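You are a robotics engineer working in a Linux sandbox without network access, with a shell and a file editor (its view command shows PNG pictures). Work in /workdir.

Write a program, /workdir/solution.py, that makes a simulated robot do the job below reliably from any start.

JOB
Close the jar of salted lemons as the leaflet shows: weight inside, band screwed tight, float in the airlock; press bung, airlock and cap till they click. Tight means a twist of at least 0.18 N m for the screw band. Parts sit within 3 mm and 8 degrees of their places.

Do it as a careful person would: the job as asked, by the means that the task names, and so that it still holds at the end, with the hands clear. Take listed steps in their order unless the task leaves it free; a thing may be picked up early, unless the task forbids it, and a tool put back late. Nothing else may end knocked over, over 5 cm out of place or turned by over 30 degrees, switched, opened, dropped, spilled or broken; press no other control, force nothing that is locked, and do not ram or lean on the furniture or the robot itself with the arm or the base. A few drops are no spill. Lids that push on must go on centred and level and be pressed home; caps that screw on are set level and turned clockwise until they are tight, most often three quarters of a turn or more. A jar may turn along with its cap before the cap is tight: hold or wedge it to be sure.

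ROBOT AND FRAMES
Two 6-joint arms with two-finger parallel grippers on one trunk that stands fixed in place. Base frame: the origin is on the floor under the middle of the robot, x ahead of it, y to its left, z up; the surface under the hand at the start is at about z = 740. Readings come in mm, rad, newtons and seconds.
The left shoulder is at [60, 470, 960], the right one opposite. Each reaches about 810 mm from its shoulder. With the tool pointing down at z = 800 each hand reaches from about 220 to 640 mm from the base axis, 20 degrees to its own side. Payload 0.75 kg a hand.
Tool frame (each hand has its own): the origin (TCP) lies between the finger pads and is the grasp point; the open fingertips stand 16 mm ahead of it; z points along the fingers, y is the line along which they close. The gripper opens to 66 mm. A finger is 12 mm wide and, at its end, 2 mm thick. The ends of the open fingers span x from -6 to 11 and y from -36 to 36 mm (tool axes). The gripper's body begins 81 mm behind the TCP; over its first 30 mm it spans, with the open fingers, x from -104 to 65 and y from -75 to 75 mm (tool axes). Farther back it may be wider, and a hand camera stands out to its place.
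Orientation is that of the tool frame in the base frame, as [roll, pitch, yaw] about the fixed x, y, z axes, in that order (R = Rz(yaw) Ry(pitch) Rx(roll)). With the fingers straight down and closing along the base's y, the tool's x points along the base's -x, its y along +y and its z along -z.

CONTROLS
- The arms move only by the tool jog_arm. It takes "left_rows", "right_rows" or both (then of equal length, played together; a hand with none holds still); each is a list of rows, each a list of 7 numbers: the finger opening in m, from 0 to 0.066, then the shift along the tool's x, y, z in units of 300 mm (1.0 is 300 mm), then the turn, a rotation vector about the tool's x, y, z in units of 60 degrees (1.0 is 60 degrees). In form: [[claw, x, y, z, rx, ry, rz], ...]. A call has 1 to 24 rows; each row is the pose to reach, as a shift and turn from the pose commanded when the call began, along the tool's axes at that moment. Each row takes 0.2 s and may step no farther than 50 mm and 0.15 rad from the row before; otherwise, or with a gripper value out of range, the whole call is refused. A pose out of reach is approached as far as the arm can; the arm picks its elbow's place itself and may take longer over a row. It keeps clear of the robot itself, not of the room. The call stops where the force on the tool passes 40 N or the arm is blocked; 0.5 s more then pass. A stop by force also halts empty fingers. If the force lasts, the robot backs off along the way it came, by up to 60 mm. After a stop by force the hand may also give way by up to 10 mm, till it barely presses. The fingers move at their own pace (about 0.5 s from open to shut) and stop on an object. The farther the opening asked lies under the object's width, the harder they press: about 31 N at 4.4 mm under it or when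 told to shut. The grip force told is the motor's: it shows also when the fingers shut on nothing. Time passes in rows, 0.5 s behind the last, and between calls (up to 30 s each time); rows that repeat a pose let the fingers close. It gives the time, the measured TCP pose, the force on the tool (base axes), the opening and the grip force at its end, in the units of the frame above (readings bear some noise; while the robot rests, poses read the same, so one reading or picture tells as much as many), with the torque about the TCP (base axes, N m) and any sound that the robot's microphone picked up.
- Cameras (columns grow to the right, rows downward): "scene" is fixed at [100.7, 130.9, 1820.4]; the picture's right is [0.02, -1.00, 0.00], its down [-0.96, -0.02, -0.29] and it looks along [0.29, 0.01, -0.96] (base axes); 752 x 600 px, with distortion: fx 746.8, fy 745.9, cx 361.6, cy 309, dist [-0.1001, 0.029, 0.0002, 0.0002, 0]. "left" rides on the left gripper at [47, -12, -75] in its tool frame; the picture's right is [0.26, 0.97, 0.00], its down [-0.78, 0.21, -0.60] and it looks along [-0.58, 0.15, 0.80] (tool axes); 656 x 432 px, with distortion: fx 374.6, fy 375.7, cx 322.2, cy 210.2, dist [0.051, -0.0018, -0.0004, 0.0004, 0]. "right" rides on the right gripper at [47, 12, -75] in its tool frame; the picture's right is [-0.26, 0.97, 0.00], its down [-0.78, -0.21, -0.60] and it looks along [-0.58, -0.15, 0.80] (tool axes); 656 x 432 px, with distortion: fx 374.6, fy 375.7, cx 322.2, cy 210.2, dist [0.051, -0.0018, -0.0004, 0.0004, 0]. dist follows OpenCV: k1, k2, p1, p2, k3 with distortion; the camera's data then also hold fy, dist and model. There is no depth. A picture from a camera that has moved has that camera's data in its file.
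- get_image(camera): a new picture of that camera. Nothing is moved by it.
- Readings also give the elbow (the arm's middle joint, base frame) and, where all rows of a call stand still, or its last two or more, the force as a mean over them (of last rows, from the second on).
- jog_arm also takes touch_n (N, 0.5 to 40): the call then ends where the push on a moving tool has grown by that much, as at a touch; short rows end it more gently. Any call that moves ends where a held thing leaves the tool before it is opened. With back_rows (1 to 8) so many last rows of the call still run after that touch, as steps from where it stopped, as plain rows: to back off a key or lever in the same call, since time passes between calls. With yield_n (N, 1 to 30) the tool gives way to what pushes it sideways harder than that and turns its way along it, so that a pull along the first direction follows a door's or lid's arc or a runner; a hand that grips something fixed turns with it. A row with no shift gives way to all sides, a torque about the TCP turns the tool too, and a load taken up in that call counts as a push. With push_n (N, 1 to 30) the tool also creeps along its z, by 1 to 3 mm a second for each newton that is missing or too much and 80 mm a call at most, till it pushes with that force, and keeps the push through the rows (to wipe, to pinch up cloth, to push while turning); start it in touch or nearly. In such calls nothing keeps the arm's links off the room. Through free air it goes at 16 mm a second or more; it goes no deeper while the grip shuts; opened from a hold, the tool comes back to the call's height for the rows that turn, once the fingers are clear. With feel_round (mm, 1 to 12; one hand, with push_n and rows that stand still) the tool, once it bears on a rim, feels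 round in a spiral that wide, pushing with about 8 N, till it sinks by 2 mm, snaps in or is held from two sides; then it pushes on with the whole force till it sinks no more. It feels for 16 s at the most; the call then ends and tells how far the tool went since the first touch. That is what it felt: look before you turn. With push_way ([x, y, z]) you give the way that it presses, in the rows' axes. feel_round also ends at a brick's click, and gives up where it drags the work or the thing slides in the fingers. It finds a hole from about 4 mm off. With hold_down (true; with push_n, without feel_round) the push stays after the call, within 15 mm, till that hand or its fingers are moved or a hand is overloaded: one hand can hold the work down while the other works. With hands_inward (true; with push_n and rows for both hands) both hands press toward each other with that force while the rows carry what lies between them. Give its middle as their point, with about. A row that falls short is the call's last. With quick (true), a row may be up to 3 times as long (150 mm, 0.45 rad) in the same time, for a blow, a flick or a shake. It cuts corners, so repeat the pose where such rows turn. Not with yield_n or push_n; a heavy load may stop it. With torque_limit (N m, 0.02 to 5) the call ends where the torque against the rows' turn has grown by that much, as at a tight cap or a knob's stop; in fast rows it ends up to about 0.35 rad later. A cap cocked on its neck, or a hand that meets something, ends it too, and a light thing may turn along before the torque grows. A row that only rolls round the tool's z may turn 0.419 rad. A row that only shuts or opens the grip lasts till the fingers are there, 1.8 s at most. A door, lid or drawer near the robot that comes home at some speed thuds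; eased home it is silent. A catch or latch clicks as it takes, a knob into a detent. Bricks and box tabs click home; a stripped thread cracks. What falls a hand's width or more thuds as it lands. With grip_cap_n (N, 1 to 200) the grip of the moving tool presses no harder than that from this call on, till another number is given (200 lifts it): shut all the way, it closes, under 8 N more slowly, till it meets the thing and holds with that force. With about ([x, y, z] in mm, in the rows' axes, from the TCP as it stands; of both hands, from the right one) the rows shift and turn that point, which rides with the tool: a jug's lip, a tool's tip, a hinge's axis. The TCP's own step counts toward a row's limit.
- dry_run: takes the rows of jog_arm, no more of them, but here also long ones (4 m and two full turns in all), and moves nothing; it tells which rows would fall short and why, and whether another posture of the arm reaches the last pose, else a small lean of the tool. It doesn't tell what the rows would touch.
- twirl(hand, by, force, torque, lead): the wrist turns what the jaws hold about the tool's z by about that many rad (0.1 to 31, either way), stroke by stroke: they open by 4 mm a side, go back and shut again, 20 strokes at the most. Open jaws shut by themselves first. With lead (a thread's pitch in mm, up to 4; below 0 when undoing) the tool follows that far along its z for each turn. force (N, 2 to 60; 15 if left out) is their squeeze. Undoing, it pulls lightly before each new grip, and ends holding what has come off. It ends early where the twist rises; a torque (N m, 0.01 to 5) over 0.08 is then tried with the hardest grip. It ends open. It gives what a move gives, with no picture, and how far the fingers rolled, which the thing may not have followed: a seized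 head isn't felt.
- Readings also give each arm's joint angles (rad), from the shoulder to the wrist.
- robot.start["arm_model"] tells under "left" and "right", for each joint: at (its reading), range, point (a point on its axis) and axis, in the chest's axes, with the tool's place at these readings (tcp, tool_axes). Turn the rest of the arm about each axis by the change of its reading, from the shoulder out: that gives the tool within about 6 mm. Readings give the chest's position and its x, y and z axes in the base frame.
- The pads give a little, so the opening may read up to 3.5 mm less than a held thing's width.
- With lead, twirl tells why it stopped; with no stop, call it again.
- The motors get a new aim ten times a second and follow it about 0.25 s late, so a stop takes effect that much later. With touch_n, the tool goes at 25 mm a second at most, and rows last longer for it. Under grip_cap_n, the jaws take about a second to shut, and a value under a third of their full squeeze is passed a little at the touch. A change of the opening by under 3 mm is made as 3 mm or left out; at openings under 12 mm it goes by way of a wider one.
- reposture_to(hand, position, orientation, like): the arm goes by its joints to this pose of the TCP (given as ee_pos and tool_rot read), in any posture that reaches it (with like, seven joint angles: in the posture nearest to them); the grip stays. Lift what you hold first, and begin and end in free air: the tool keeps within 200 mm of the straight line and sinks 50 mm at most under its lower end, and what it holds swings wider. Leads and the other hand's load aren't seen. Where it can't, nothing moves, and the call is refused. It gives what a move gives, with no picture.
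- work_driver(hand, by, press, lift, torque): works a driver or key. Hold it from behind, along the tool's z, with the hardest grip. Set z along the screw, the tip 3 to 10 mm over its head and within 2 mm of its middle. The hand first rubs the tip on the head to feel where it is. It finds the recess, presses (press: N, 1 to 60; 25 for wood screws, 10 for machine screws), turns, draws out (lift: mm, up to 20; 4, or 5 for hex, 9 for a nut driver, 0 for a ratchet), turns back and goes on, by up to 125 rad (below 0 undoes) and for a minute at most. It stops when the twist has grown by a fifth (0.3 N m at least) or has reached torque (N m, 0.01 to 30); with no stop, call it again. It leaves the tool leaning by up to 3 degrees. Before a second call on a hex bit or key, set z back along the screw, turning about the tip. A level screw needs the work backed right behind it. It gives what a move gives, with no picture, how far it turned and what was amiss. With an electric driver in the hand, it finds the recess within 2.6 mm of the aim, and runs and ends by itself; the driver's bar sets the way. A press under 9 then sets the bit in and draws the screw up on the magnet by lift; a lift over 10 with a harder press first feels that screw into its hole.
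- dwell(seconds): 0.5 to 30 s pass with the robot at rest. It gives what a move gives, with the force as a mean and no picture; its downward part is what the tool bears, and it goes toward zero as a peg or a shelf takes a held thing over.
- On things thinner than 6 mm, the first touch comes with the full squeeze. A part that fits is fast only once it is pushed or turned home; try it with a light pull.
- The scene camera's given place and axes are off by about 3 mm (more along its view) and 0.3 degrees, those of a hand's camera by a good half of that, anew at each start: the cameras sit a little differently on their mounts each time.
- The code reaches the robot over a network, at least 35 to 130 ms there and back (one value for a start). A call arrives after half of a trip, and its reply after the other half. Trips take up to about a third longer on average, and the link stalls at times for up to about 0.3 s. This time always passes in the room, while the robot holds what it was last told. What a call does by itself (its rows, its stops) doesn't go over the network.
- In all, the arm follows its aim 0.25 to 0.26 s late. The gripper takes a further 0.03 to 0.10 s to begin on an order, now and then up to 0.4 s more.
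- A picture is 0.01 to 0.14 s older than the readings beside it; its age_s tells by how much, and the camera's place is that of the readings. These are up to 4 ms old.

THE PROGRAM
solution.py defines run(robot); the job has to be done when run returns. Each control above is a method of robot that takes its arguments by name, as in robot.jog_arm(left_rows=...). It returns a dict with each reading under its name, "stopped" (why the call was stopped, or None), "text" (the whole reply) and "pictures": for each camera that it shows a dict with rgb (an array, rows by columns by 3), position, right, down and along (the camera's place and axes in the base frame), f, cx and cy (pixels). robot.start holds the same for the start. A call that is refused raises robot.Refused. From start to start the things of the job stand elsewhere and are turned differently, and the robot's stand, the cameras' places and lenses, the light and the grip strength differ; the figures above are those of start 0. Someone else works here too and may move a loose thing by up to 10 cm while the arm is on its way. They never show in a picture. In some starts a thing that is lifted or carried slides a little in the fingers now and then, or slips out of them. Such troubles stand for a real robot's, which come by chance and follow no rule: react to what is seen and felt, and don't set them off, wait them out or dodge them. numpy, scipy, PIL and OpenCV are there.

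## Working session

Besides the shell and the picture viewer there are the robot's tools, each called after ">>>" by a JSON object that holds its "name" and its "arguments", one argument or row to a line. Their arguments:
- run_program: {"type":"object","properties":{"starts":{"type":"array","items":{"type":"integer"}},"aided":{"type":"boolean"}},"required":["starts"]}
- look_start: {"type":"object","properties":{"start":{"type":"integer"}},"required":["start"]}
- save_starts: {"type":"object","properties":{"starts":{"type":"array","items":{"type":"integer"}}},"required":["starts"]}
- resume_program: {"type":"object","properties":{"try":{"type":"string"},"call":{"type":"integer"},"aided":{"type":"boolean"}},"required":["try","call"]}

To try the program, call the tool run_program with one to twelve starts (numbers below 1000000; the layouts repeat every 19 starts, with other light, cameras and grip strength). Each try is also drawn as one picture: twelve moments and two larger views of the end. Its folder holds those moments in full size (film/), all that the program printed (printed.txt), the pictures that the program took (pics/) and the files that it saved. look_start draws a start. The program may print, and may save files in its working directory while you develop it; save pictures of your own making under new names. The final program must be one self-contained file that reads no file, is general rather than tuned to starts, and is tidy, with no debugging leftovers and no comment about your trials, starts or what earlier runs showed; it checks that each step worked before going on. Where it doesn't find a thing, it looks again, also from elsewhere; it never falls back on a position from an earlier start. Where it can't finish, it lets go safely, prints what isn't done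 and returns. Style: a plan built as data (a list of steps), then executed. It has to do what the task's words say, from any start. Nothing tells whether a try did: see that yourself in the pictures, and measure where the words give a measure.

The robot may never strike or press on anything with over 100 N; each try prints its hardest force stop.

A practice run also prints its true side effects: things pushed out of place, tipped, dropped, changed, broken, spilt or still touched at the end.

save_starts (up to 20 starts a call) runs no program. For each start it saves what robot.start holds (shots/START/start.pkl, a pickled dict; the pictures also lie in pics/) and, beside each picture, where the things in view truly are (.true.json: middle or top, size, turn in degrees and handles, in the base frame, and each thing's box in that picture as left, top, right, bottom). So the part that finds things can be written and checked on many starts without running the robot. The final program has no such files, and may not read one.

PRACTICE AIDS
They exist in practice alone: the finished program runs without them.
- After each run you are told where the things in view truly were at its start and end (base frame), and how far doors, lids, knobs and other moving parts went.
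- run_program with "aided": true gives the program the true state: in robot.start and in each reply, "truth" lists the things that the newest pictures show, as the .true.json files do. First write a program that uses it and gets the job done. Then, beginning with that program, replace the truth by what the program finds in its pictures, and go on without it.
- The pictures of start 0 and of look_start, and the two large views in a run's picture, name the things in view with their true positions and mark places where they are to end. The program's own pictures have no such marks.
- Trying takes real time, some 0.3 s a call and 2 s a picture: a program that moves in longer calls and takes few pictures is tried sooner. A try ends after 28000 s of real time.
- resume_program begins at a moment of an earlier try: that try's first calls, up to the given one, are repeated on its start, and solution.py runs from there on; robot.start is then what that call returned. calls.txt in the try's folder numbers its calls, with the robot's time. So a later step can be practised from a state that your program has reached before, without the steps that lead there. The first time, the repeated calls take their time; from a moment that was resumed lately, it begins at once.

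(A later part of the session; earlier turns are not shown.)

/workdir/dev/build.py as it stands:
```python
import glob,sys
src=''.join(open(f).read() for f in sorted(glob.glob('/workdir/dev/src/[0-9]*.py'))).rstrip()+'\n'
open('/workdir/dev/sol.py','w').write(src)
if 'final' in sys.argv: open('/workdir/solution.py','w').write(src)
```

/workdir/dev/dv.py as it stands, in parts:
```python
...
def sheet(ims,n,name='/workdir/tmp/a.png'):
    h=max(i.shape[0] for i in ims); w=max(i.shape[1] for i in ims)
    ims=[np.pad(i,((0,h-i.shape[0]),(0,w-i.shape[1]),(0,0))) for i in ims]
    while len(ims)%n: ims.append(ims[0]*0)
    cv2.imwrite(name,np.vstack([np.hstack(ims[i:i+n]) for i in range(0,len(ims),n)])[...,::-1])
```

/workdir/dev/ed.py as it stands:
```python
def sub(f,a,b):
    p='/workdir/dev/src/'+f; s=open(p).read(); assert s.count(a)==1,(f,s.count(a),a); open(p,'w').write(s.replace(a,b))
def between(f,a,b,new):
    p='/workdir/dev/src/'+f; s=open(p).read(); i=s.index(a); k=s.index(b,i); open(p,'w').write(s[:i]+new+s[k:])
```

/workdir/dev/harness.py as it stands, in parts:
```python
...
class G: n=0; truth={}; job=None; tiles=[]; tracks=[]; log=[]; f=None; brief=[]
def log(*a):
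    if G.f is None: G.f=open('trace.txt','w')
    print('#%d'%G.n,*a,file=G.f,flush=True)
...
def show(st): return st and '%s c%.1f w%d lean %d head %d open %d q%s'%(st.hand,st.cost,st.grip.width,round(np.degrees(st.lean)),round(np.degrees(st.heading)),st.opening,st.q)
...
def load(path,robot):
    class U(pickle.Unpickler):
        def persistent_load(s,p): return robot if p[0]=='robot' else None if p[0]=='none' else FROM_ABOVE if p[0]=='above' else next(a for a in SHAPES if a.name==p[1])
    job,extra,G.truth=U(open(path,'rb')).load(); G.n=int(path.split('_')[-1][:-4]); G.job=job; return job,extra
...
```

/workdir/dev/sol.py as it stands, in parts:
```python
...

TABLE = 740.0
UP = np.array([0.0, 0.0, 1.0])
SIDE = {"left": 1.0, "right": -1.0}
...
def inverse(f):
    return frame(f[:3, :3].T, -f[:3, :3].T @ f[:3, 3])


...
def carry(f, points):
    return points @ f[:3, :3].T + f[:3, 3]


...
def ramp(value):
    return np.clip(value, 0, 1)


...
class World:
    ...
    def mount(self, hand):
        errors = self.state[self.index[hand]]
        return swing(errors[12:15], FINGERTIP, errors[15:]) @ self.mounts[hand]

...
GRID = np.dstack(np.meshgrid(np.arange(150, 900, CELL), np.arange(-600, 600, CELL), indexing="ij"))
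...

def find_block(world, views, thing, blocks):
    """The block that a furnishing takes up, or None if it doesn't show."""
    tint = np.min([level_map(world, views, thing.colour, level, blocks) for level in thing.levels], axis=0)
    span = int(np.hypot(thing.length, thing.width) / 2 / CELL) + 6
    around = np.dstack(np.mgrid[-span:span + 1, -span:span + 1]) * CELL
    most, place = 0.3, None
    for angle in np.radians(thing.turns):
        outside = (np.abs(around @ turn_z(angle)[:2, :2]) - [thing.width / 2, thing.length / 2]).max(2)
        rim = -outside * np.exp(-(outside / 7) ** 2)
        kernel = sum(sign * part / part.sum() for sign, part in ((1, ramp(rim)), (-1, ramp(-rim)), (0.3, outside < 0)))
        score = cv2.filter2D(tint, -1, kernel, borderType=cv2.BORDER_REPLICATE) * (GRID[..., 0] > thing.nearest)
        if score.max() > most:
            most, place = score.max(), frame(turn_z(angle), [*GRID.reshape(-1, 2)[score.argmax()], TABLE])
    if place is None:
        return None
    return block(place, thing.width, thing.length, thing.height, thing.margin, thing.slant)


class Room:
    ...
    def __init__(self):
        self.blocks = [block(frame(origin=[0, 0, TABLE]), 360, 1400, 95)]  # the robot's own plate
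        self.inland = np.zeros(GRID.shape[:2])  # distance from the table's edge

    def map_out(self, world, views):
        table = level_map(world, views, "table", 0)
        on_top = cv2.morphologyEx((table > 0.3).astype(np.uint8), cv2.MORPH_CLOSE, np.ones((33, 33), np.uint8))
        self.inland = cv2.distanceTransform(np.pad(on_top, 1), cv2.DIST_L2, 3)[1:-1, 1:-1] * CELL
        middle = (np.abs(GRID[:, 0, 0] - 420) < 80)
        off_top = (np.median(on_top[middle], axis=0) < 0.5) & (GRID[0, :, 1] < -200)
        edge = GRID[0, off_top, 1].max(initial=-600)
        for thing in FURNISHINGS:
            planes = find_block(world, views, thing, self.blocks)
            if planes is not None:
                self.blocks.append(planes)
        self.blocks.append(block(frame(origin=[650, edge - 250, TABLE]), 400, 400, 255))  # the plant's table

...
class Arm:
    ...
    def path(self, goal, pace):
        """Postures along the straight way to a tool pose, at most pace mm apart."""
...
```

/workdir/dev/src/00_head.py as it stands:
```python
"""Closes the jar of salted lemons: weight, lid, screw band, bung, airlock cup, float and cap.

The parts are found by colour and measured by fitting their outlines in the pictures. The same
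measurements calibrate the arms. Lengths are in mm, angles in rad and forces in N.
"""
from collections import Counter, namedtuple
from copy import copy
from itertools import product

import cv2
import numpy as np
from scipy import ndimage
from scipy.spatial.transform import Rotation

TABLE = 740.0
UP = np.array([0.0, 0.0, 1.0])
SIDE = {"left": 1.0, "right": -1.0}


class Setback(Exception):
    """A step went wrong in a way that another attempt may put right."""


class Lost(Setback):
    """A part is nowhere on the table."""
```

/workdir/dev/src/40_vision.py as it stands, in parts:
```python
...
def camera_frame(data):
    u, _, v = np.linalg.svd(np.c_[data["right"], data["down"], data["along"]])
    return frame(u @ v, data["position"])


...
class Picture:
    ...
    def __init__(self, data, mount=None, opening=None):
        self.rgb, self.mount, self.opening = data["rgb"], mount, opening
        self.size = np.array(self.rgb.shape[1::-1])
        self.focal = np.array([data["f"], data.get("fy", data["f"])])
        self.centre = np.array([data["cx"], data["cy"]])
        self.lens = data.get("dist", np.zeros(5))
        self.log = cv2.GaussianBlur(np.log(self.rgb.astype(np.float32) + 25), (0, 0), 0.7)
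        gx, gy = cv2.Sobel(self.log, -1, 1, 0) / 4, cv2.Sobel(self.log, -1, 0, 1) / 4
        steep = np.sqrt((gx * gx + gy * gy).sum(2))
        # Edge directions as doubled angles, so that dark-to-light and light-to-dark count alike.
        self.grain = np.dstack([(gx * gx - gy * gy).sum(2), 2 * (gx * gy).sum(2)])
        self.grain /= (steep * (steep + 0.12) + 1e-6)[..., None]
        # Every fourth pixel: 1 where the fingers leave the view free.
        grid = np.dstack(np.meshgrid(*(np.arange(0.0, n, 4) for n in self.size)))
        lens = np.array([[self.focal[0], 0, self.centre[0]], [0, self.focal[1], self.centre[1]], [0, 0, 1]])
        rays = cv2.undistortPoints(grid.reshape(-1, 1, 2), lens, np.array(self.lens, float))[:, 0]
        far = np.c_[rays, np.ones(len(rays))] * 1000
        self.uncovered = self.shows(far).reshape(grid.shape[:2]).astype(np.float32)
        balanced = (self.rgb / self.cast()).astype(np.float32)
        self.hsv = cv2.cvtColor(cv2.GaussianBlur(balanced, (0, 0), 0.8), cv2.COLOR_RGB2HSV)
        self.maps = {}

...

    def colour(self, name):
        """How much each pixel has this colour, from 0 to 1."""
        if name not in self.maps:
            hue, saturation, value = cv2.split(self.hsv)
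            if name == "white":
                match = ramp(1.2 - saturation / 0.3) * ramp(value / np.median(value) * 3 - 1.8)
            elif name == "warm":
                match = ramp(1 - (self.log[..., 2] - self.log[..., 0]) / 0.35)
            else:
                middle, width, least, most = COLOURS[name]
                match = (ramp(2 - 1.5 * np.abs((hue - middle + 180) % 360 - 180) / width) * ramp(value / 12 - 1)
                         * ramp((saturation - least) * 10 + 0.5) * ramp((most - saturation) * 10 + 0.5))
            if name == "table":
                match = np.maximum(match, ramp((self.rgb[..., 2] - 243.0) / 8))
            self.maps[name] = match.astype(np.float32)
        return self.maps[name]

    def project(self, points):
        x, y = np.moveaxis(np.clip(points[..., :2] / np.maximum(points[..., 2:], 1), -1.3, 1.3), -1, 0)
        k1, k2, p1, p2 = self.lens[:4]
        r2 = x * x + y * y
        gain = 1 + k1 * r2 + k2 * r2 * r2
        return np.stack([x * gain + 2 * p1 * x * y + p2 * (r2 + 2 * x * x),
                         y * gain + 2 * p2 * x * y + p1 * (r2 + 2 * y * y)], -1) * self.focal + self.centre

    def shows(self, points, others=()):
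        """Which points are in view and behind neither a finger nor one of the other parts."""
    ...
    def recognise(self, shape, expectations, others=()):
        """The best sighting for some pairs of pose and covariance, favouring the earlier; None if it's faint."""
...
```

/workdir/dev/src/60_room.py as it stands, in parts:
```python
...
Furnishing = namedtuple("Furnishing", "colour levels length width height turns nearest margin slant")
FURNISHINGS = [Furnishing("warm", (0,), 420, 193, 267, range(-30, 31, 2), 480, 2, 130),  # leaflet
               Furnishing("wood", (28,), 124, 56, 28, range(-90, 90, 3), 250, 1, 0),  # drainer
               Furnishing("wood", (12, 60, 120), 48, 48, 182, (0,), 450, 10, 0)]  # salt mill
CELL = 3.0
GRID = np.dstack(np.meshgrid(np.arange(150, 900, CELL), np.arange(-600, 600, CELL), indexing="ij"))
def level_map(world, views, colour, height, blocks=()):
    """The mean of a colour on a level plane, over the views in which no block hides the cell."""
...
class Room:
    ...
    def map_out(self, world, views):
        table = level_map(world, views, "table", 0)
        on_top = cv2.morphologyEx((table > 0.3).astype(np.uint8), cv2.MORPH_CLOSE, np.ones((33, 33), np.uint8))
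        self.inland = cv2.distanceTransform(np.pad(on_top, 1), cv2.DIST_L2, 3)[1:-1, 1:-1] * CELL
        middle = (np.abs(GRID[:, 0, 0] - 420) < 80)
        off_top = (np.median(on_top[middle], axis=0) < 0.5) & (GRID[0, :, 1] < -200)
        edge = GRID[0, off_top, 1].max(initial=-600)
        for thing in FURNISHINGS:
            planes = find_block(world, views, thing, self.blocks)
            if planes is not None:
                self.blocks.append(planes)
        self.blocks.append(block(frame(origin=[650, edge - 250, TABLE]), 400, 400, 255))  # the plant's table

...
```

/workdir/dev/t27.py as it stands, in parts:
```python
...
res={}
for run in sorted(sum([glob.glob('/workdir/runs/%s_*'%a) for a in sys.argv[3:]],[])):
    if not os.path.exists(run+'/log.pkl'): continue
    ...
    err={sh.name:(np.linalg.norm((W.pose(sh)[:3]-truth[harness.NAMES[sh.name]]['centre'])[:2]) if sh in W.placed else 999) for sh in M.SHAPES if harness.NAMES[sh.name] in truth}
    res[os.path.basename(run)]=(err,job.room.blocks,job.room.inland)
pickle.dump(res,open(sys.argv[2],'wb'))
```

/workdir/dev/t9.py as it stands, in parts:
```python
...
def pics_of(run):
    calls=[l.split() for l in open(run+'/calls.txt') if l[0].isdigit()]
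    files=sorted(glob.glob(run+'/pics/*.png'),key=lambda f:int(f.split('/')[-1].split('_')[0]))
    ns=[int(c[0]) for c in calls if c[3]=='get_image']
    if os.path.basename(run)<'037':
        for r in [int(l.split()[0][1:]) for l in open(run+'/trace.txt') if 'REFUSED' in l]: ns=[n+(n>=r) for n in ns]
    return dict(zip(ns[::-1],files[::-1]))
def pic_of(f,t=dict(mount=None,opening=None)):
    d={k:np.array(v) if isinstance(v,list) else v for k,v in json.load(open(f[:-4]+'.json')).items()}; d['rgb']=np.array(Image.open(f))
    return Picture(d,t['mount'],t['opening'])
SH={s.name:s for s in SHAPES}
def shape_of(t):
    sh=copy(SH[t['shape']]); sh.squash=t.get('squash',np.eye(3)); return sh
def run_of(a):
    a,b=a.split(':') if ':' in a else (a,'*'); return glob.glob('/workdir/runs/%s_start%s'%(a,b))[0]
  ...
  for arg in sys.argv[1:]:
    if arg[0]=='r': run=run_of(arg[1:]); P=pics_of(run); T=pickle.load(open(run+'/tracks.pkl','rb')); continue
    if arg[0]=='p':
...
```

View /workdir/tmp/v.png

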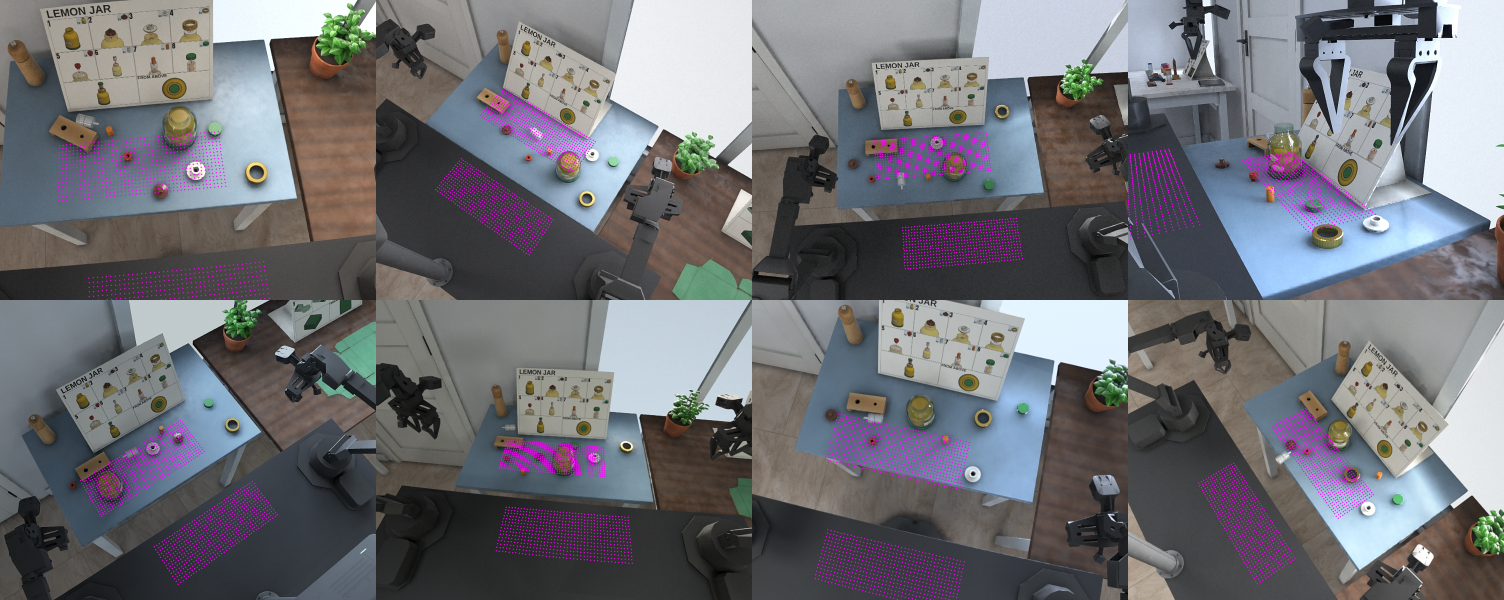

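```bash
cd /workdir/dev; cat > /tmp/e.py <<'E'
from ed import *
between('40_vision.py','        balanced = (self.rgb / self.cast())','    def colour(self, name)','''        self.balanced = cv2.GaussianBlur((self.rgb / self.cast(camera_frame(data))).astype(np.float32), (0, 0), 0.8)
        self.hsv, self.maps = cv2.cvtColor(self.balanced, cv2.COLOR_RGB2HSV), {}

    def cast(self, camera):
        """Most of the camera's colour cast, as it shows on the robot's fingers or plate, which are a bluish grey."""
        if self.mount is None:
            points = carry(inverse(camera), np.array([*product(range(60, 160, 10), range(-200, 200, 10), [PLATE])]))
            grey = self.rgb[tuple(self.project(points[self.shows(points)]).astype(int).T[::-1])] + 0.1
        else:
            grey = self.rgb[::4, ::4][cv2.dilate(self.uncovered, np.ones((5, 5))) == 0] + 0.1
        if len(grey) < 50:
            return 1.0
        return (np.median(grey / grey.mean(1, keepdims=True), 0) / [0.97, 1.0, 1.04]) ** 0.75

''')
sub('40_vision.py','ramp(1 - (self.log[..., 2] - self.log[..., 0]) / 0.35)','ramp(1 - np.log((self.balanced[..., 2] + 25) / (self.balanced[..., 0] + 25)) / 0.35)')
sub('00_head.py','TABLE = 740.0\n','TABLE, PLATE = 740.0, 835.0  # heights of the table and of the plate that the arms stand on\n')
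sub('60_room.py',"360, 1400, 95)]  # the robot's own plate","360, 1400, PLATE - TABLE)]")
sub('60_room.py','''def find_block(world, views, thing, blocks):
    """The block that a furnishing takes up, or None if it doesn't show."""''','''def find_block(world, views, thing, blocks, edge):
    """The block that a furnishing to the left of the table's edge takes up, or None if it doesn't show."""''')
sub('60_room.py','''    most, place = 0.3, None
''','''    allowed = (GRID[..., 0] > thing.nearest) & (GRID[..., 1] > edge + thing.width / 2)
    most, place = 0.3, None
''')
sub('60_room.py','* (GRID[..., 0] > thing.nearest)\n        if score','* allowed\n        if score')
sub('60_room.py','find_block(world, views, thing, self.blocks)','find_block(world, views, thing, self.blocks, edge)')
E
PYTHONPATH=. python /tmp/e.py; cd ..; python dev/build.py; cd dev; sed -i "s/res\[os.path.basename(run)\]=(err,job.room.blocks,job.room.inland)/res[os.path.basename(run)]=(err,job.room.blocks,job.room.inland,M.level_map(W,V,'table',0))/" t27.py
(python t27.py sol.py ../tmp/s_a.pkl 077 078 081 & python t27.py sol.py ../tmp/s_b.pkl 079 080; wait) 2>&1 | tail; rm -f trace.txt
```

```text
(no output)
```

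```bash
cd /workdir/dev; python - <<'E'
from dv import *
R={**pickle.load(open('../tmp/s_a.pkl','rb')),**pickle.load(open('../tmp/s_b.pkl','rb'))}
pickle.dump(R,open('../tmp/s_new.pkl','wb'))
A=pickle.load(open('../tmp/s_old.pkl','rb'))
e=np.array([v for r in R.values() for v in r[0].values()]); print(np.percentile(e,[50,90,99]),[(k[-4:],n) for k,r in R.items() for n,v in r[0].items() if v>15])
for k in R:
    a,b=A[k][1],R[k][1]
    if len(a)!=len(b): print(k,len(a),len(b)); continue
    d=[np.abs(x-y)[:,3].max() for x,y in zip(a,b)]
    if max(d)>30: print(k,np.array(d))
ims=[]
for k in sorted(R)[:48]:
    _,bl,inl,tb=R[k]
    im=np.dstack([(inl>20)*120,(inl>20)*120,np.clip(tb*255,0,255)]).astype(np.uint8)
    P=np.dstack([GRID,np.full(GRID.shape[:2],TABLE+5)])
    for b in bl[1:]: im[((P@b[:,:3].T-b[:,3]).max(-1)<0),0]=255
    im=cv2.resize(np.ascontiguousarray(im[::-1,::-1]),(240,150),interpolation=cv2.INTER_AREA); cv2.putText(im,k[-4:],(2,12),0,.45,(255,255,0),1); ims.append(im)
sheet(ims,8,'/workdir/tmp/v.png')
E
```

```text
[2.72 5.43 9.65] [('1121', 'airlock cup'), ('1163', 'airlock cup')]
081_start1174 [  0.   0.   0. 156.]
079_start1150 [  0. 606.   3.   3.   3.]
080_start1163 4 5
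```

View /workdir/tmp/v.png

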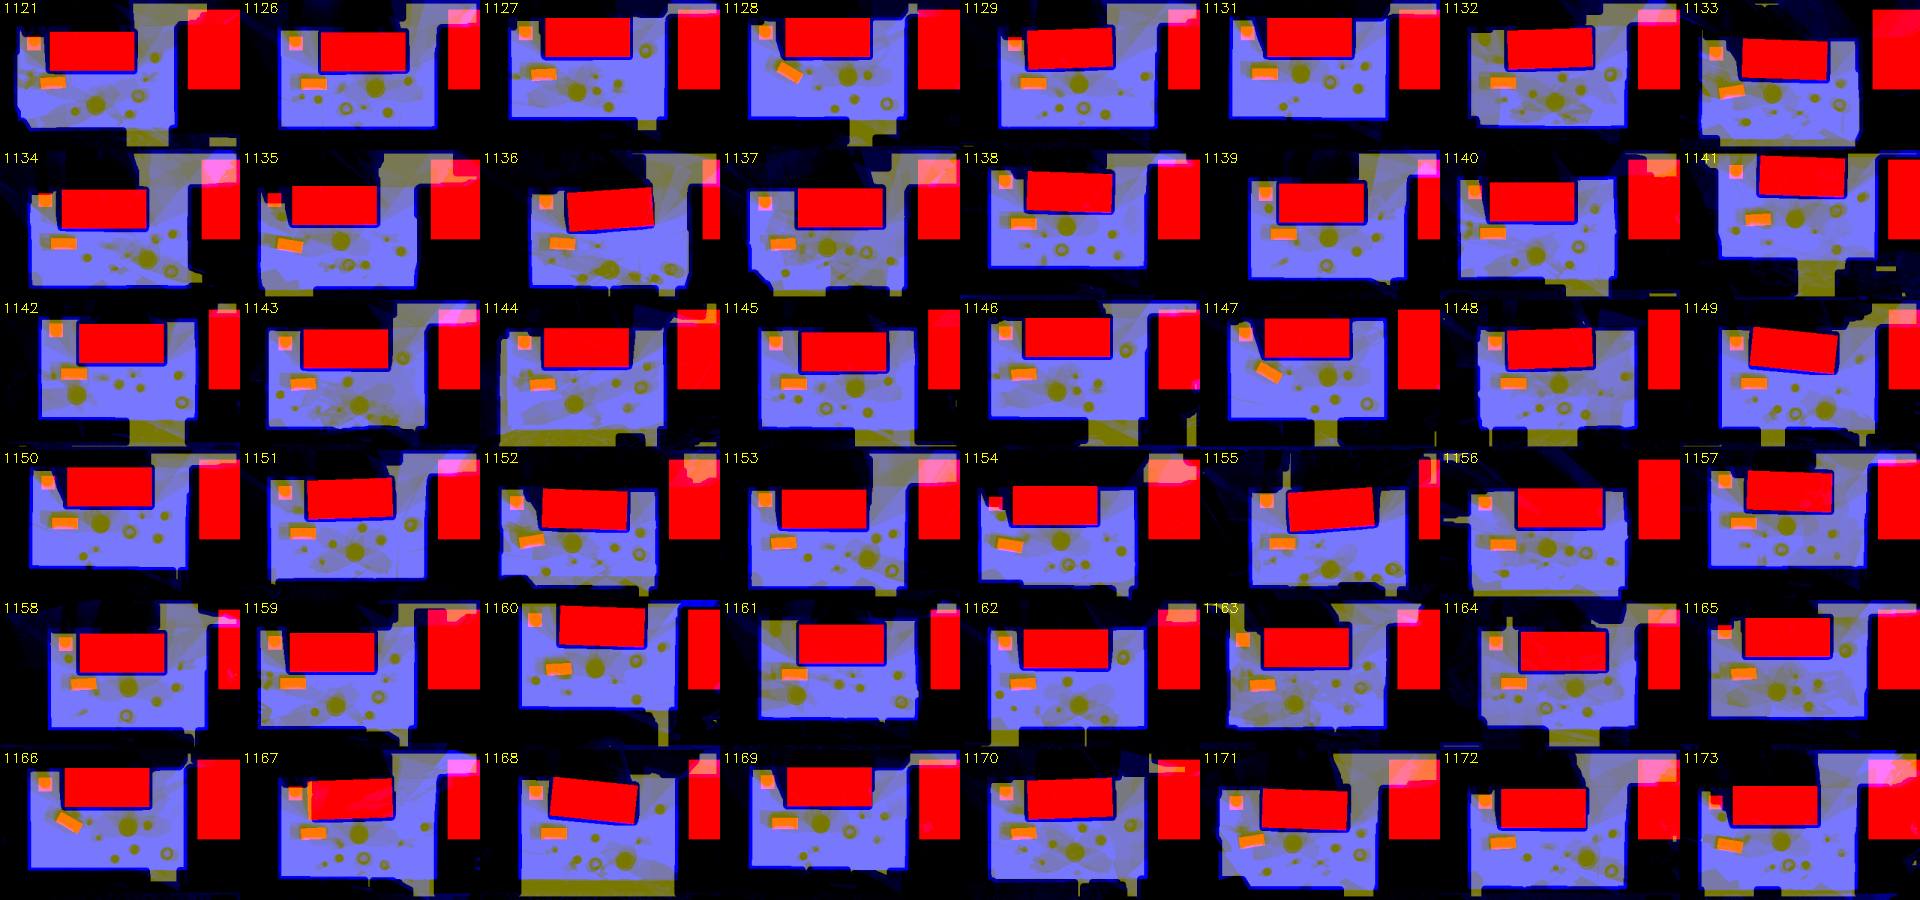

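```bash
cd /workdir/dev; python - <<'E'
from t9 import *
R=pickle.load(open('../tmp/s_new.pkl','rb')); A=pickle.load(open('../tmp/s_old.pkl','rb'))
ims=[]
for k in sorted(R)[48:]:
    _,bl,inl,tb=R[k]
    im=np.dstack([(inl>20)*120,(inl>20)*120,np.clip(tb*255,0,255)]).astype(np.uint8)
    P=np.dstack([GRID,np.full(GRID.shape[:2],TABLE+5)])
    for b in bl[1:]: im[((P@b[:,:3].T-b[:,3]).max(-1)<0),0]=255
    im=cv2.resize(np.ascontiguousarray(im[::-1,::-1]),(320,200),interpolation=cv2.INTER_AREA); cv2.putText(im,k[-4:],(2,12),0,.45,(255,255,0),1); ims.append(im)
print(A['081_start1174'][1][-1][:,3],R['081_start1174'][1][-1][:,3])
fs=sorted(glob.glob('/workdir/runs/081_start1174/pics/*.png'),key=lambda f:int(f.split('/')[-1].split('_')[0]))
ims+=[cv2.resize(np.array(Image.open(f)),(320,200),interpolation=cv2.INTER_AREA) for f in [fs[3]]+fs[8:12]]
sheet(ims,5,'/workdir/tmp/v.png')
E
```

```text
[-450.  850. -650. 1050.  995.] [-450.  850. -494.  894.  995.]
```

View /workdir/tmp/v.png

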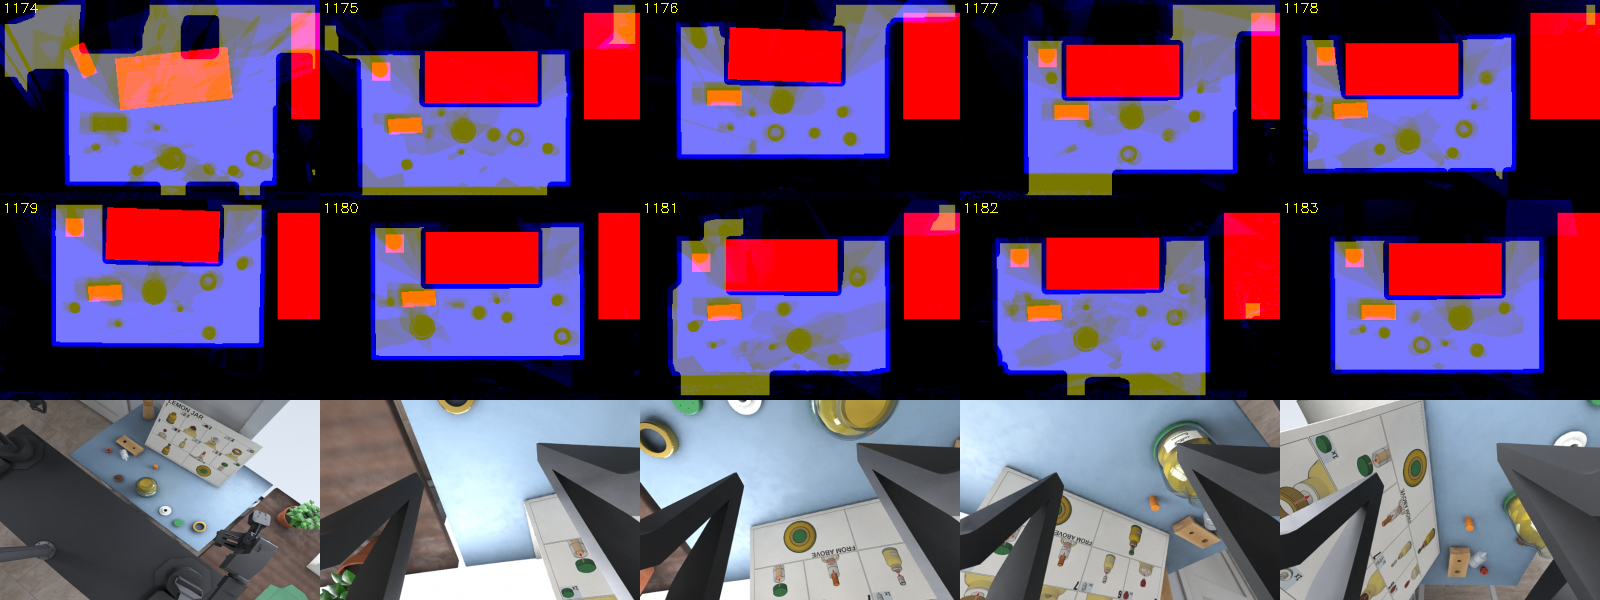

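```bash
cd /workdir/dev; python - <<'E'
from t9 import *
import harness
run=run_of('081:1174'); P=pics_of(run); job,_=harness.load(run+'/state_%d.pkl'%min(int(f.split('_')[-1][:-4]) for f in glob.glob(run+'/state_*.pkl')),None); harness.G.job=None
ims=[[],[],[]]
for n in sorted(P)[:5]:
    cam=P[n].split('_')[-1][:-4]
    p=pic_of(P[n],dict(mount=job.world.mount(cam),opening=66) if cam!='scene' else dict(mount=None,opening=None))
    print(cam,np.median(p.rgb/(p.balanced+.01),axis=(0,1)))
    ims[0].append(p.rgb); ims[1].append(np.clip(p.balanced,0,255).astype(np.uint8)); ims[2].append((np.dstack([p.colour('wood'),0*p.colour('wood'),p.colour('table')])*255).astype(np.uint8))
sheet([cv2.resize(i,(320,200),interpolation=cv2.INTER_AREA) for r in ims for i in r],5,'/workdir/tmp/v.png')
E
rm -f trace.txt
```

```text
scene [1. 1. 1.]
left [1. 1. 1.]
left [1. 1. 1.]
left [1. 1. 1.]
left [1. 1. 1.]
```

View /workdir/tmp/v.png

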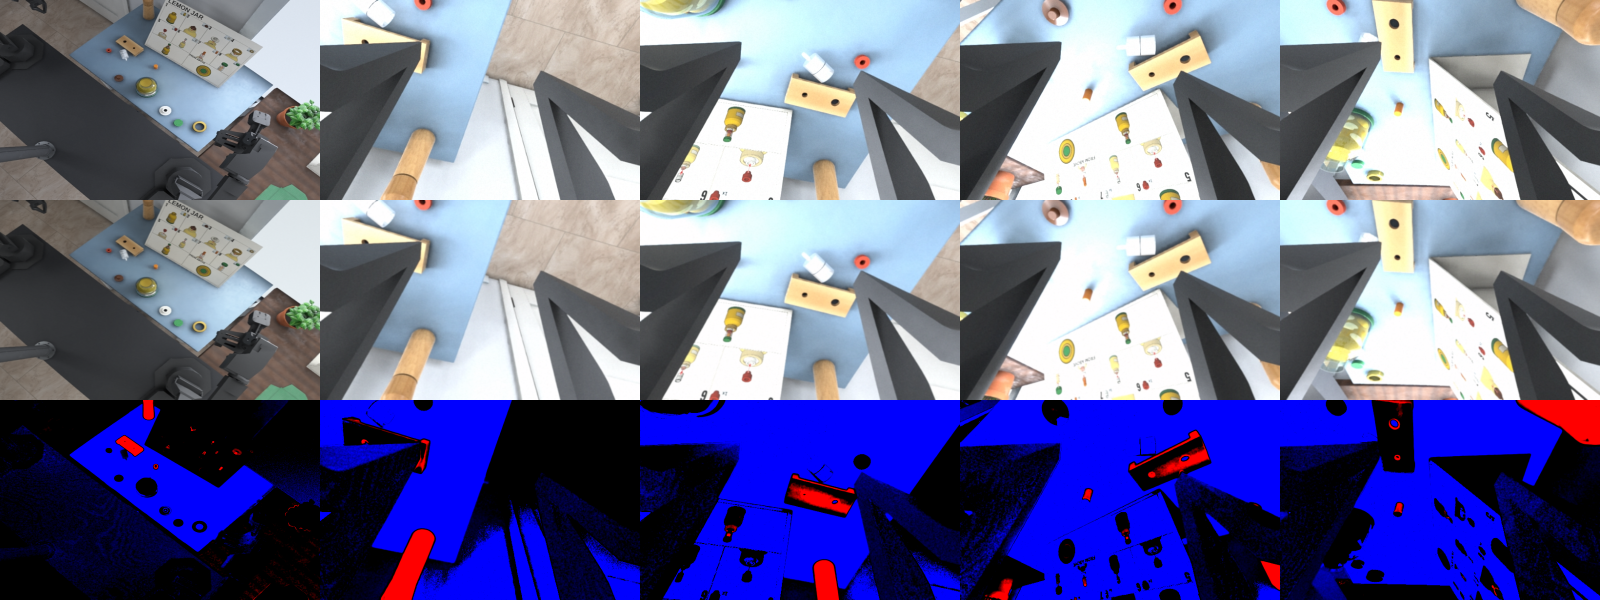

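```bash
cd /workdir/dev; cat > /tmp/e.py <<'E'
from ed import *
sub('60_room.py','''               Furnishing("wood", (28,), 124, 56, 28, range(-90, 90, 3), 250, 1, 0),  # drainer
               Furnishing("wood", (12, 60, 120), 48, 48, 182, (0,), 450, 10, 0)]  # salt mill
''','''               Furnishing("wood", (12, 60, 120), 48, 48, 182, (0,), 450, 10, 0),  # salt mill
               Furnishing("wood", (28,), 124, 56, 28, range(-90, 90, 3), 250, 1, 0)]  # drainer
''')
sub('60_room.py','''        table = level_map(world, views, "table", 0)
        on_top = cv2.morphologyEx((table > 0.3).astype(np.uint8), cv2.MORPH_CLOSE, np.ones((33, 33), np.uint8))
''','''        table = (level_map(world, views, "table", 0) > 0.3) & (GRID[..., 0] > 215)
        on_top = cv2.morphologyEx(table.astype(np.uint8), cv2.MORPH_CLOSE, np.ones((33, 33), np.uint8))
''')
E
PYTHONPATH=. python /tmp/e.py; cd ..; python dev/build.py; cd dev
cat > t31.py <<'E'
"""replays recognise with the present code"""
from t9 import *
out=[]
for run in sorted(sum([glob.glob('/workdir/runs/%s_*'%a) for a in sys.argv[2:]],[])):
    P=pics_of(run); T=pickle.load(open(run+'/tracks.pkl','rb')); last=None
    for i,t in enumerate(T):
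        q0=t['r'][2] if t['r'] else 0
        if t['n'] not in P or (q0>0.45 and i%12): continue
        if last!=t['n']: pic=pic_of(P[t['n']],t); last=t['n']
        r=pic.recognise(shape_of(t),t['exps'],[(SH[a],b) for a,b in t['others']])
        out.append((os.path.basename(run).replace('_start',':'),t['n'],t['shape'],q0,r.quality if r else 0,np.linalg.norm((r.pose-t['r'][0])[:3]) if r and t['r'] else 0))
pickle.dump(out,open(sys.argv[1],'wb'))
E
(python t31.py ../tmp/q_a.pkl 077 078 081 & python t31.py ../tmp/q_b.pkl 079 080; wait) 2>&1 | tail -5
python - <<'E'
import pickle,numpy as np
O=sum([pickle.load(open('/workdir/tmp/q_%s.pkl'%k,'rb')) for k in 'ab'],[])
for nm in sorted({o[2] for o in O}):
    R=[o for o in O if o[2]==nm]; b=[o for o in R if o[3] and o[4]]
    print(nm,len(R),'dq pct',np.round(np.percentile([o[4]-o[3] for o in b],[0,5,50,95,100]),2),'moved>2',sum(o[5]>2 for o in b),'lost',[(o[0],o[1],round(o[3],2)) for o in R if o[3] and not o[4]][:8],'gained',[(o[0],o[1],round(o[4],2)) for o in R if o[4] and not o[3]][:8])
E
```

```text
Still running in the background as job /tmp/bash_jobs.1000/cbdc3bd055c5 (pid 15385).
```

```bash
cd /workdir; R=runs/081_start1177; grep -nE "DROP|FOUND|TRUE-MOVE|!!|take band|EVENT|ASTRAY|grip width" $R/trace.txt | sed -n 6,60p | cut -c1-190
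```

```text
51:#74   grip width 12.4
100:#122   grip width 23.7
129:#144  take band right c0.1 w58 lean -16 head 140 open 66 q[ 1.2  0.9  1.3 -0.3  1.1 -1.1]
139:#155   grip width 58.0
145:#162 EVENT jog_arm  ['heard: thud, thud']
146:#163   grip width 0.0
147:#163 !! DROP: band z242
162:#177 !! place the band: the band has slipped out
206:#249 !! place the band: the band isn't on the jar
250:#319 ASTRAY band height 114.5 aside 0.5 tilt 15.4 [331.0, -60.0, 9.0]
251:#319 !! place the band: the band isn't on the jar
278:#365 FOUND band [ 559.8 -103.1  769.    -1.     0.3   -0. ] [331.0, -60.0, 9.0]
279:#365  take band right c30.3 w58 lean 48 head 320 open 66 q[ 0.8  0.8  1.6 -2.2  0.4  0.2]
283:#370 !! place the band: the band isn't where it was
311:#417 FOUND band [ 559.5 -103.   769.1   -1.     0.3    0. ] [331.0, -60.0, 9.0]
312:#417  take band right c30.2 w58 lean 60 head 330 open 66 q[ 0.7  0.8  1.5 -0.8  0.2 -1.3]
319:#426 TRUE-MOVE lemon jar [460.0, -46.0, 807.0] -> [463.0, -42.0, 807.0]
320:#426 TRUE-MOVE brown weight [460.0, -46.0, 855.0] -> [463.0, -42.0, 855.0]
321:#426 TRUE-MOVE white jar lid [460.0, -46.0, 879.0] -> [463.0, -42.0, 879.0]
322:#426 TRUE-MOVE leaflet [634.0, -11.0, 873.0] -> [643.0, -6.0, 873.0]
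323:#426 EVENT jog_arm stopped in row 6 (right hand): the force on the tool passed its limit at 40 N (the readings are from after the stop) []
324:#426 !! place the band: stopped in row 6 (right hand): the force on the tool passed its limit at 40 N (the readings are from after the stop); the commanded pose is now the measured one
327:#427  take band right c31.6 w58 lean -60 head 150 open 66 q[ 0.7  0.8  1.5 -0.8  0.2  1.8]
335:#438 TRUE-MOVE leaflet [643.0, -6.0, 873.0] -> [648.0, -3.0, 873.0]
340:#441   grip width 0.0
341:#441 !! place the band: the fingers didn't get the band
344:#443  take band right c33.3 w58 lean -48 head 140 open 66 q[ 0.7  0.8  1.6  0.9 -0.4  0.3]
356:#458   grip width 0.0
357:#458 !! place the band: the fingers didn't get the band
360:#460  take band right c37.1 w58 lean -48 head 160 open 66 q[ 0.8  0.8  1.4 -1.3  0.4  2.1]
372:#475   grip width 0.0
373:#475 !! place the band: the fingers didn't get the band
376:#477  take band right c50.6 w58 lean -40 head 170 open 66 q[ 0.8  0.9  1.4 -1.4  0.5  2.1]
388:#490 !! place the band: the fingers are in touch with something
391:#491  take band right c51.5 w58 lean -32 head 170 open 66 q[ 0.8  0.9  1.4  1.5 -0.6 -0.8]
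411:#510 !! place the band: the fingers are in touch with something
414:#511  take band right c53.0 w58 lean -32 head 170 open 66 q[ 0.8  0.9  1.4  1.5 -0.6 -0.8]
434:#530 !! place the band: the fingers are in touch with something
437:#531  take band right c54.4 w58 lean 32 head 350 open 66 q[ 0.8  0.9  1.3 -1.6  0.6 -0.9]
439:#534 EVENT reposture_to stopped (right hand): the force on the tool passed its limit at 40 N (the readings are from after the stop) ['stopped (right hand): the force on the tool passed i
440:#534 !! place the band: stopped (right hand): the force on the tool passed its limit at 40 N (the readings are from after the stop); the commanded pose is now the measured one
441:#534 !! Giving up: Setback('stopped (right hand): the force on the tool passed its limit at 40 N (the readings are from after the stop); the commanded pose is now the measured one')
444:#536 !! Not done: place the band
445:#536 !! Not done: screw the band
446:#536 !! Not done: place the bung
447:#536 !! Not done: press the bung
448:#536 !! Not done: place the airlock cup
449:#536 !! Not done: press the airlock cup
450:#536 !! Not done: place the float
451:#536 !! Not done: place the cap
452:#536 !! Not done: press the cap
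```

```bash
cd /workdir; R=runs/081_start1182; grep -E "DROP|FOUND|TRUE-MOVE|!!|take lid|EVENT|ASTRAY|grip width|SET-DOWN|see lid" $R/trace.txt | awk '{n=substr($1,2)+0} n>=105 && n<=460' | cut -c1-150; cat dev/src/75_grasp.py
```

```text
#106   grip width 23.8
#108   see lid q0.56 sh0.72 d [0.2 0.1 0.2] tilt [-0.7 -0.5 -0.5] rng 106
#112 EVENT jog_arm  ['heard: thud']
#113   grip width 0.0
#113 !! DROP: lid z193
#121 !! place the lid: the lid has slipped out
#134 FOUND lid [306.7  84.3 749.5   0.    0.   -1. ] [308.0, 84.0, 750.0]
#134  take lid left c1.2 w51 lean -128 head 300 open 66 q[ 1.3  1.1  1.  -0.6  1.7  2.4]
#140   see lid q0.44 sh0.95 d [-0.3  0.7  0.9] tilt [-0.7  0.2  0.9] rng 107
#142   see lid q0.46 sh1.00 d [ 0.1 -0.1  0. ] tilt [-0.4  0.2  0.5] rng 106
#147   grip width 49.7
#149   see lid q0.38 sh0.93 d [ 0.2 -0.3 -1.2] tilt [-0.4  0.5  0.4] rng 99
#149 SET-DOWN lid
#154   see lid q0.26 sh0.93 d [-0.  -0.   0.3] tilt [ 0.  -0.2 -0. ] rng 99
#159 SET-DOWN done
#159  take lid right c0.9 w51 lean -120 head 150 open 66 q[ 1.2  1.   1.  -0.5  1.3  2.6]
#166   see lid NONE
#166 !! place the lid: the lid isn't where it was
#180 FOUND lid [329.9  27.6 749.6   0.   -0.   -1. ] [331.0, 27.0, 750.0]
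#180  take lid right c1.3 w51 lean -128 head 280 open 66 q[ 0.9  0.8  1.8 -0.9 -0.4  0.5]
#185   see lid q0.49 sh0.89 d [-1.1  0.7 -0. ] tilt [-0.9 -0.3  1.1] rng 107
#187   see lid q0.44 sh1.00 d [-0.1 -0.  -0. ] tilt [-0.5 -0.2  0.7] rng 104
#192   grip width 49.7
#194   see lid q0.43 sh0.93 d [ 0.4  0.3 -1.3] tilt [-0.3  0.   0.4] rng 97
#194 SET-DOWN lid
#200   see lid q0.38 sh0.93 d [-0.3 -0.1  0.3] tilt [-0.1 -0.1  0.1] rng 98
#205 SET-DOWN done
#205  take lid right c0.3 w51 lean -90 head 200 open 66 q[ 0.9  0.7  1.9  1.1 -0.6 -0.9]
#212   see lid NONE
#212 !! place the lid: the lid isn't where it was
#225 FOUND lid [ 424.  -118.   749.5    0.    -0.    -1. ] [425.0, -118.0, 750.0]
#225  take lid left c1.9 w51 lean -128 head 30 open 66 q[ 1.2  1.1  1.  -1.2  0.5  1.5]
#231   see lid NONE
#231 !! place the lid: the lid isn't where it was
#254 FOUND lid [ 424.4 -118.1  749.9   -0.     0.     1. ] [425.0, -118.0, 750.0]
#254  take lid left c0.8 w25 lean -40 head 110 open 41 q[1.  1.1 1.  0.4 0.4 2.6]
#261   see lid q0.56 sh0.89 d [ 2.4 -1.3 -4.6] tilt [-2.3 -2.  -1.8] rng 118
#263   see lid q0.55 sh0.89 d [ 1.1 -0.2 -2.2] tilt [-2.2 -1.9 -1.7] rng 115
#270   grip width 39.6
#270 !! place the lid: the fingers didn't get the lid
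#271 TRUE-MOVE white jar lid [427.0, -121.0, 750.0] -> [425.0, -121.0, 754.0]
#272 TRUE-MOVE white jar lid [425.0, -121.0, 754.0] -> [426.0, -121.0, 750.0]
#272  take lid right c1.2 w25 lean -40 head 300 open 41 q[0.5 0.8 1.4 0.8 1.1 1. ]
#279   see lid q0.56 sh0.90 d [-0.6 -1.5 -5.4] tilt [-2.1  1.7 -1.6] rng 118
#281   see lid q0.56 sh0.89 d [ 1.2 -0.3 -2.5] tilt [-2.4  1.6 -1.9] rng 116
#286   grip width 39.2
#286 !! place the lid: the fingers didn't get the lid
#288 TRUE-MOVE white jar lid [428.0, -120.0, 750.0] -> [424.0, -122.0, 750.0]
#288  take lid right c0.2 w25 lean 32 head 340 open 41 q[ 1.   0.7  1.6 -0.7  0.9  1.8]
#294   see lid q0.34 sh0.82 d [-1.6 -3.   4.6] tilt [-6.1  8.2  5.2] rng 118
#296   see lid q0.33 sh1.00 d [-2.5 -3.2  7.1] tilt [-3.6  5.5  2.7] rng 118
#300 !! place the lid: the fingers are in touch with something
#301  take lid left c1.8 w25 lean -40 head 110 open 41 q[1.  1.1 1.  0.4 0.4 2.6]
#308   see lid q0.51 sh0.91 d [-2.5  1.1 -3.4] tilt [-1.7 -1.8 -1.3] rng 121
#310   see lid q0.57 sh0.89 d [ 0.1 -0.2 -0.7] tilt [-1.9 -1.5 -1.5] rng 117
#316   grip width 39.2
#316 !! place the lid: the fingers didn't get the lid
#318  take lid left c0.5 w25 lean 40 head 290 open 41 q[ 1.   1.1  1.   0.4  0.4 -0.6]
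#324   see lid q0.32 sh0.82 d [-0.6  0.7  6.1] tilt [-5.3 -0.7  5. ] rng 117
#326   see lid NONE
#326 !! place the lid: the lid isn't where it was
#340 FOUND lid [ 424.3 -118.1  749.5    0.    -0.    -1. ] [426.0, -122.0, 750.0]
#340  take lid right c2.1 w51 lean -128 head 330 open 66 q[ 0.9  0.7  2.1  0.6 -0.5 -0.3]
#345   see lid q0.30 sh0.86 d [-0.5 -0.1 -0.2] tilt [-0.8 -0.6  1. ] rng 106
#347   see lid q0.29 sh1.00 d [-0.  -0.4 -0.1] tilt [-0.5 -0.3  0.6] rng 105
#351   grip width 48.2
#353   see lid q0.27 sh0.92 d [ 0.1  0.5 -3. ] tilt [ 0.5  0.7 -0.6] rng 97
#353 SET-DOWN lid
#359   see lid q0.40 sh0.93 d [ 0.2  0.2 -0.5] tilt [ 0.3 -0.3 -0.4] rng 96
#364 SET-DOWN done
#364  take lid right c1.3 w51 lean -90 head 200 open 66 q[ 0.9  0.7  2.   1.1 -0.6 -0.9]
#371   see lid NONE
#371 !! place the lid: the lid isn't where it was
#384 FOUND lid [ 425.1 -113.9  749.5    0.    -0.    -1. ] [428.0, -117.0, 750.0]
#384  take lid right c0.3 w51 lean 136 head 200 open 66 q[ 1.   0.8  1.6 -1.   0.9 -1. ]
#389   see lid q0.58 sh1.00 d [-0.5 -0.   0.2] tilt [0.6 0.2 0.6] rng 123
#391   see lid q0.59 sh1.00 d [ 0.1 -0.2  0.4] tilt [ 0.5 -0.   0.5] rng 119
#395   grip width 49.0
#397   see lid q0.47 sh0.94 d [ 0.6  0.  -0.3] tilt [-0.1 -0.8 -0.1] rng 102
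#397 SET-DOWN lid
#403   see lid q0.51 sh0.93 d [-0.5 -0.3  0.2] tilt [1.5 1.  1.4] rng 102
#408 SET-DOWN done
#428 FOUND lid [393.7 -11.3 749.5  -0.    0.    1. ] [397.0, -14.0, 750.0]
#428  take lid left c0.4 w25 lean -16 head 180 open 41 q[ 1.1  1.   1.  -0.3  1.  -2. ]
#434   see lid q0.72 sh0.96 d [0.1 0.5 1.5] tilt [ 0.3 -0.3  0.1] rng 126
#436   see lid q0.71 sh0.95 d [-0.  -0.   0.1] tilt [ 0.1 -0.2  0. ] rng 120
#440   grip width 23.8
#442   see lid q0.61 sh0.80 d [ 0.3  0.1 -0.1] tilt [-0.2 -0.3 -0.1] rng 105
#453   see lid q0.73 sh0.81 d [0.  0.  0.2] tilt [0.9 0.5 0.3] rng 105
#456   see lid q0.74 sh0.80 d [-0.  0.  0.] tilt [0.2 0.  0. ] rng 105
# ---------------------------------------------------------------- choosing a grasp

PINCH = np.array([3.0, 0.0, 12.0])  # the point of the tool frame that lies on a held part's axis
BLOCKED = 10.0  # the cost of a stance in which the arm would touch something

# A part is this wide between the fingers, whose tips stay above the floor (a height over its foot).
# The leans are angles between the fingers and its axis, in degrees. At the best lean the camera has
# a good view of the part and its seat. Some grips can't seat the part.
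Grip = namedtuple("Grip", "width floor leans best force seats", defaults=[None, 200, True])
FROM_ABOVE = tuple(range(-48, 49, 8))
FROM_THE_SIDE = (-60, -70, -80, -90)
FROM_ANYWHERE = (60, 75, 90, 105, 120, 128, 136, -60, -75, -90, -105, -120, -128, -136)

Stance = namedtuple("Stance", "cost hand grip lean heading q opening")


def in_fingers(shape, grip, lean):
    """The pose, in the tool frame, of a part that is held with this grip and lean."""
    axis = tool_axes(0, lean)[2]
    return np.r_[PINCH + axis * (shape.height / 2 - grip.floor - 6 - 3 * abs(np.sin(lean))), axis]


def holding(held, pose, heading):
    """The tool frame, turned to a heading about the part's axis, that brings a held part to a pose."""
    def own(part, side):
        side = unit(side - part[3:] * (part[3:] @ side))
        return frame(np.c_[np.cross(side, part[3:]), side, part[3:]], part[:3])

    across = np.array([0.0, 1.0, 0.0])
    place = own(pose, np.cross(UP, pose[3:]) if abs(pose[5]) < 0.9 else across)
    return place @ frame(turn_z(heading)) @ inverse(own(held, across))


def grasp(shape, pose, stance):
    return holding(in_fingers(shape, stance.grip, stance.lean), pose, stance.heading)


def best_stance(world, room, parts, hand, grip, held, pose, rise):
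    """The best way for a hand to have a held part in a pose and rise by that much, or None."""
    options, lean = [], np.arctan2(-held[3], -held[5])
    for heading in np.arange(36) * np.pi / 18:
        tool = holding(held, pose, heading)
        if tool[2, 2] < 0.1:
            for pair in zip(world.postures(hand, tool), world.postures(hand, raised(tool, rise))):
                if np.abs(pair[1] - pair[0]).max() < 0.6:
                    options += [(max(map(strain, pair)) + extra, heading, pair, min(grip.width + spare, OPEN))
                                for spare, extra in ((16, 0.0), (9, 1.0))]
    best = None
    for cost, heading, pair, opening in sorted(options, key=lambda option: option[0]):
        if cost >= (best.cost if best else BLOCKED):
            break
        gap = min(clearance(room, parts, hand, q, world, opening) for q in pair)
        cost += 3 * max(0, 1 - gap / 12) ** 2 + BLOCKED * (gap < 0)
        if best is None or cost < best.cost:
            best = Stance(cost, hand, grip, lean, heading, pair[0], opening)
    return best


def effort(stance):
    """A stance's cost, and more the farther it is from the best lean."""
    return stance.cost + (0 if stance.grip.best is None else ((np.degrees(stance.lean) - stance.grip.best) / 30) ** 2)


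def best_transfer(takes, puts):
    """Of two lists of stances, the best pair with the same hold on the part: (cost, take, put)."""
    pairs = [(effort(take) + put.cost, take, put) for take in takes for put in puts if take[1:4] == put[1:4]]
    return min(pairs, key=lambda pair: pair[0], default=(np.inf, None, None))
```

```bash
cat /tmp/bash_jobs.1000/cbdc3bd055c5/stdout /tmp/bash_jobs.1000/cbdc3bd055c5/stderr
```

```text
airlock cup 666 dq pct [-0.02  0.    0.    0.03  0.2 ] moved>2 1 lost [('079:1150', 432, np.float64(0.2))] gained [('077:1126', 409, np.float64(0.22)), ('077:1128', 461, np.float64(0.24)), ('077:1129', 448, np.float64(0.21)), ('077:1131', 420, np.float64(0.2)), ('077:1131', 566, np.float64(0.21)), ('077:1134', 344, np.float64(0.22)), ('077:1135', 356, np.float64(0.24)), ('077:1137', 361, np.float64(0.22))]
band 364 dq pct [-0.05  0.    0.    0.    0.23] moved>2 1 lost [('081:1176', 272, np.float64(0.26)), ('081:1176', 578, np.float64(0.26)), ('081:1176', 597, np.float64(0.28)), ('081:1177', 319, np.float64(0.25)), ('080:1165', 235, np.float64(0.26))] gained [('078:1149', 283, np.float64(0.33))]
bung 178 dq pct [-0.07  0.    0.    0.    0.12] moved>2 1 lost [] gained []
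cap 165 dq pct [0.   0.   0.   0.25 0.29] moved>2 2 lost [('081:1174', 501, np.float64(0.29)), ('079:1155', 429, np.float64(0.26)), ('079:1160', 603, np.float64(0.25)), ('080:1163', 479, np.float64(0.35))] gained []
float 168 dq pct [0.   0.   0.   0.31 0.36] moved>2 1 lost [('079:1160', 543, np.float64(0.25))] gained [('077:1127', 407, np.float64(0.26)), ('078:1142', 415, np.float64(0.45)), ('078:1143', 406, np.float64(0.28)), ('081:1180', 462, np.float64(0.36)), ('081:1180', 462, np.float64(0.27))]
jar 173 dq pct [-0.06 -0.03  0.    0.14  0.29] moved>2 1 lost [('080:1171', 76, np.float64(0.25))] gained [('078:1140', 76, np.float64(0.29))]
lid 282 dq pct [-0.03 -0.    0.    0.01  0.29] moved>2 0 lost [] gained []
weight 160 dq pct [-0.14 -0.04  0.    0.11  0.19] moved>2 6 lost [] gained [('081:1175', 82, np.float64(0.34))]
```

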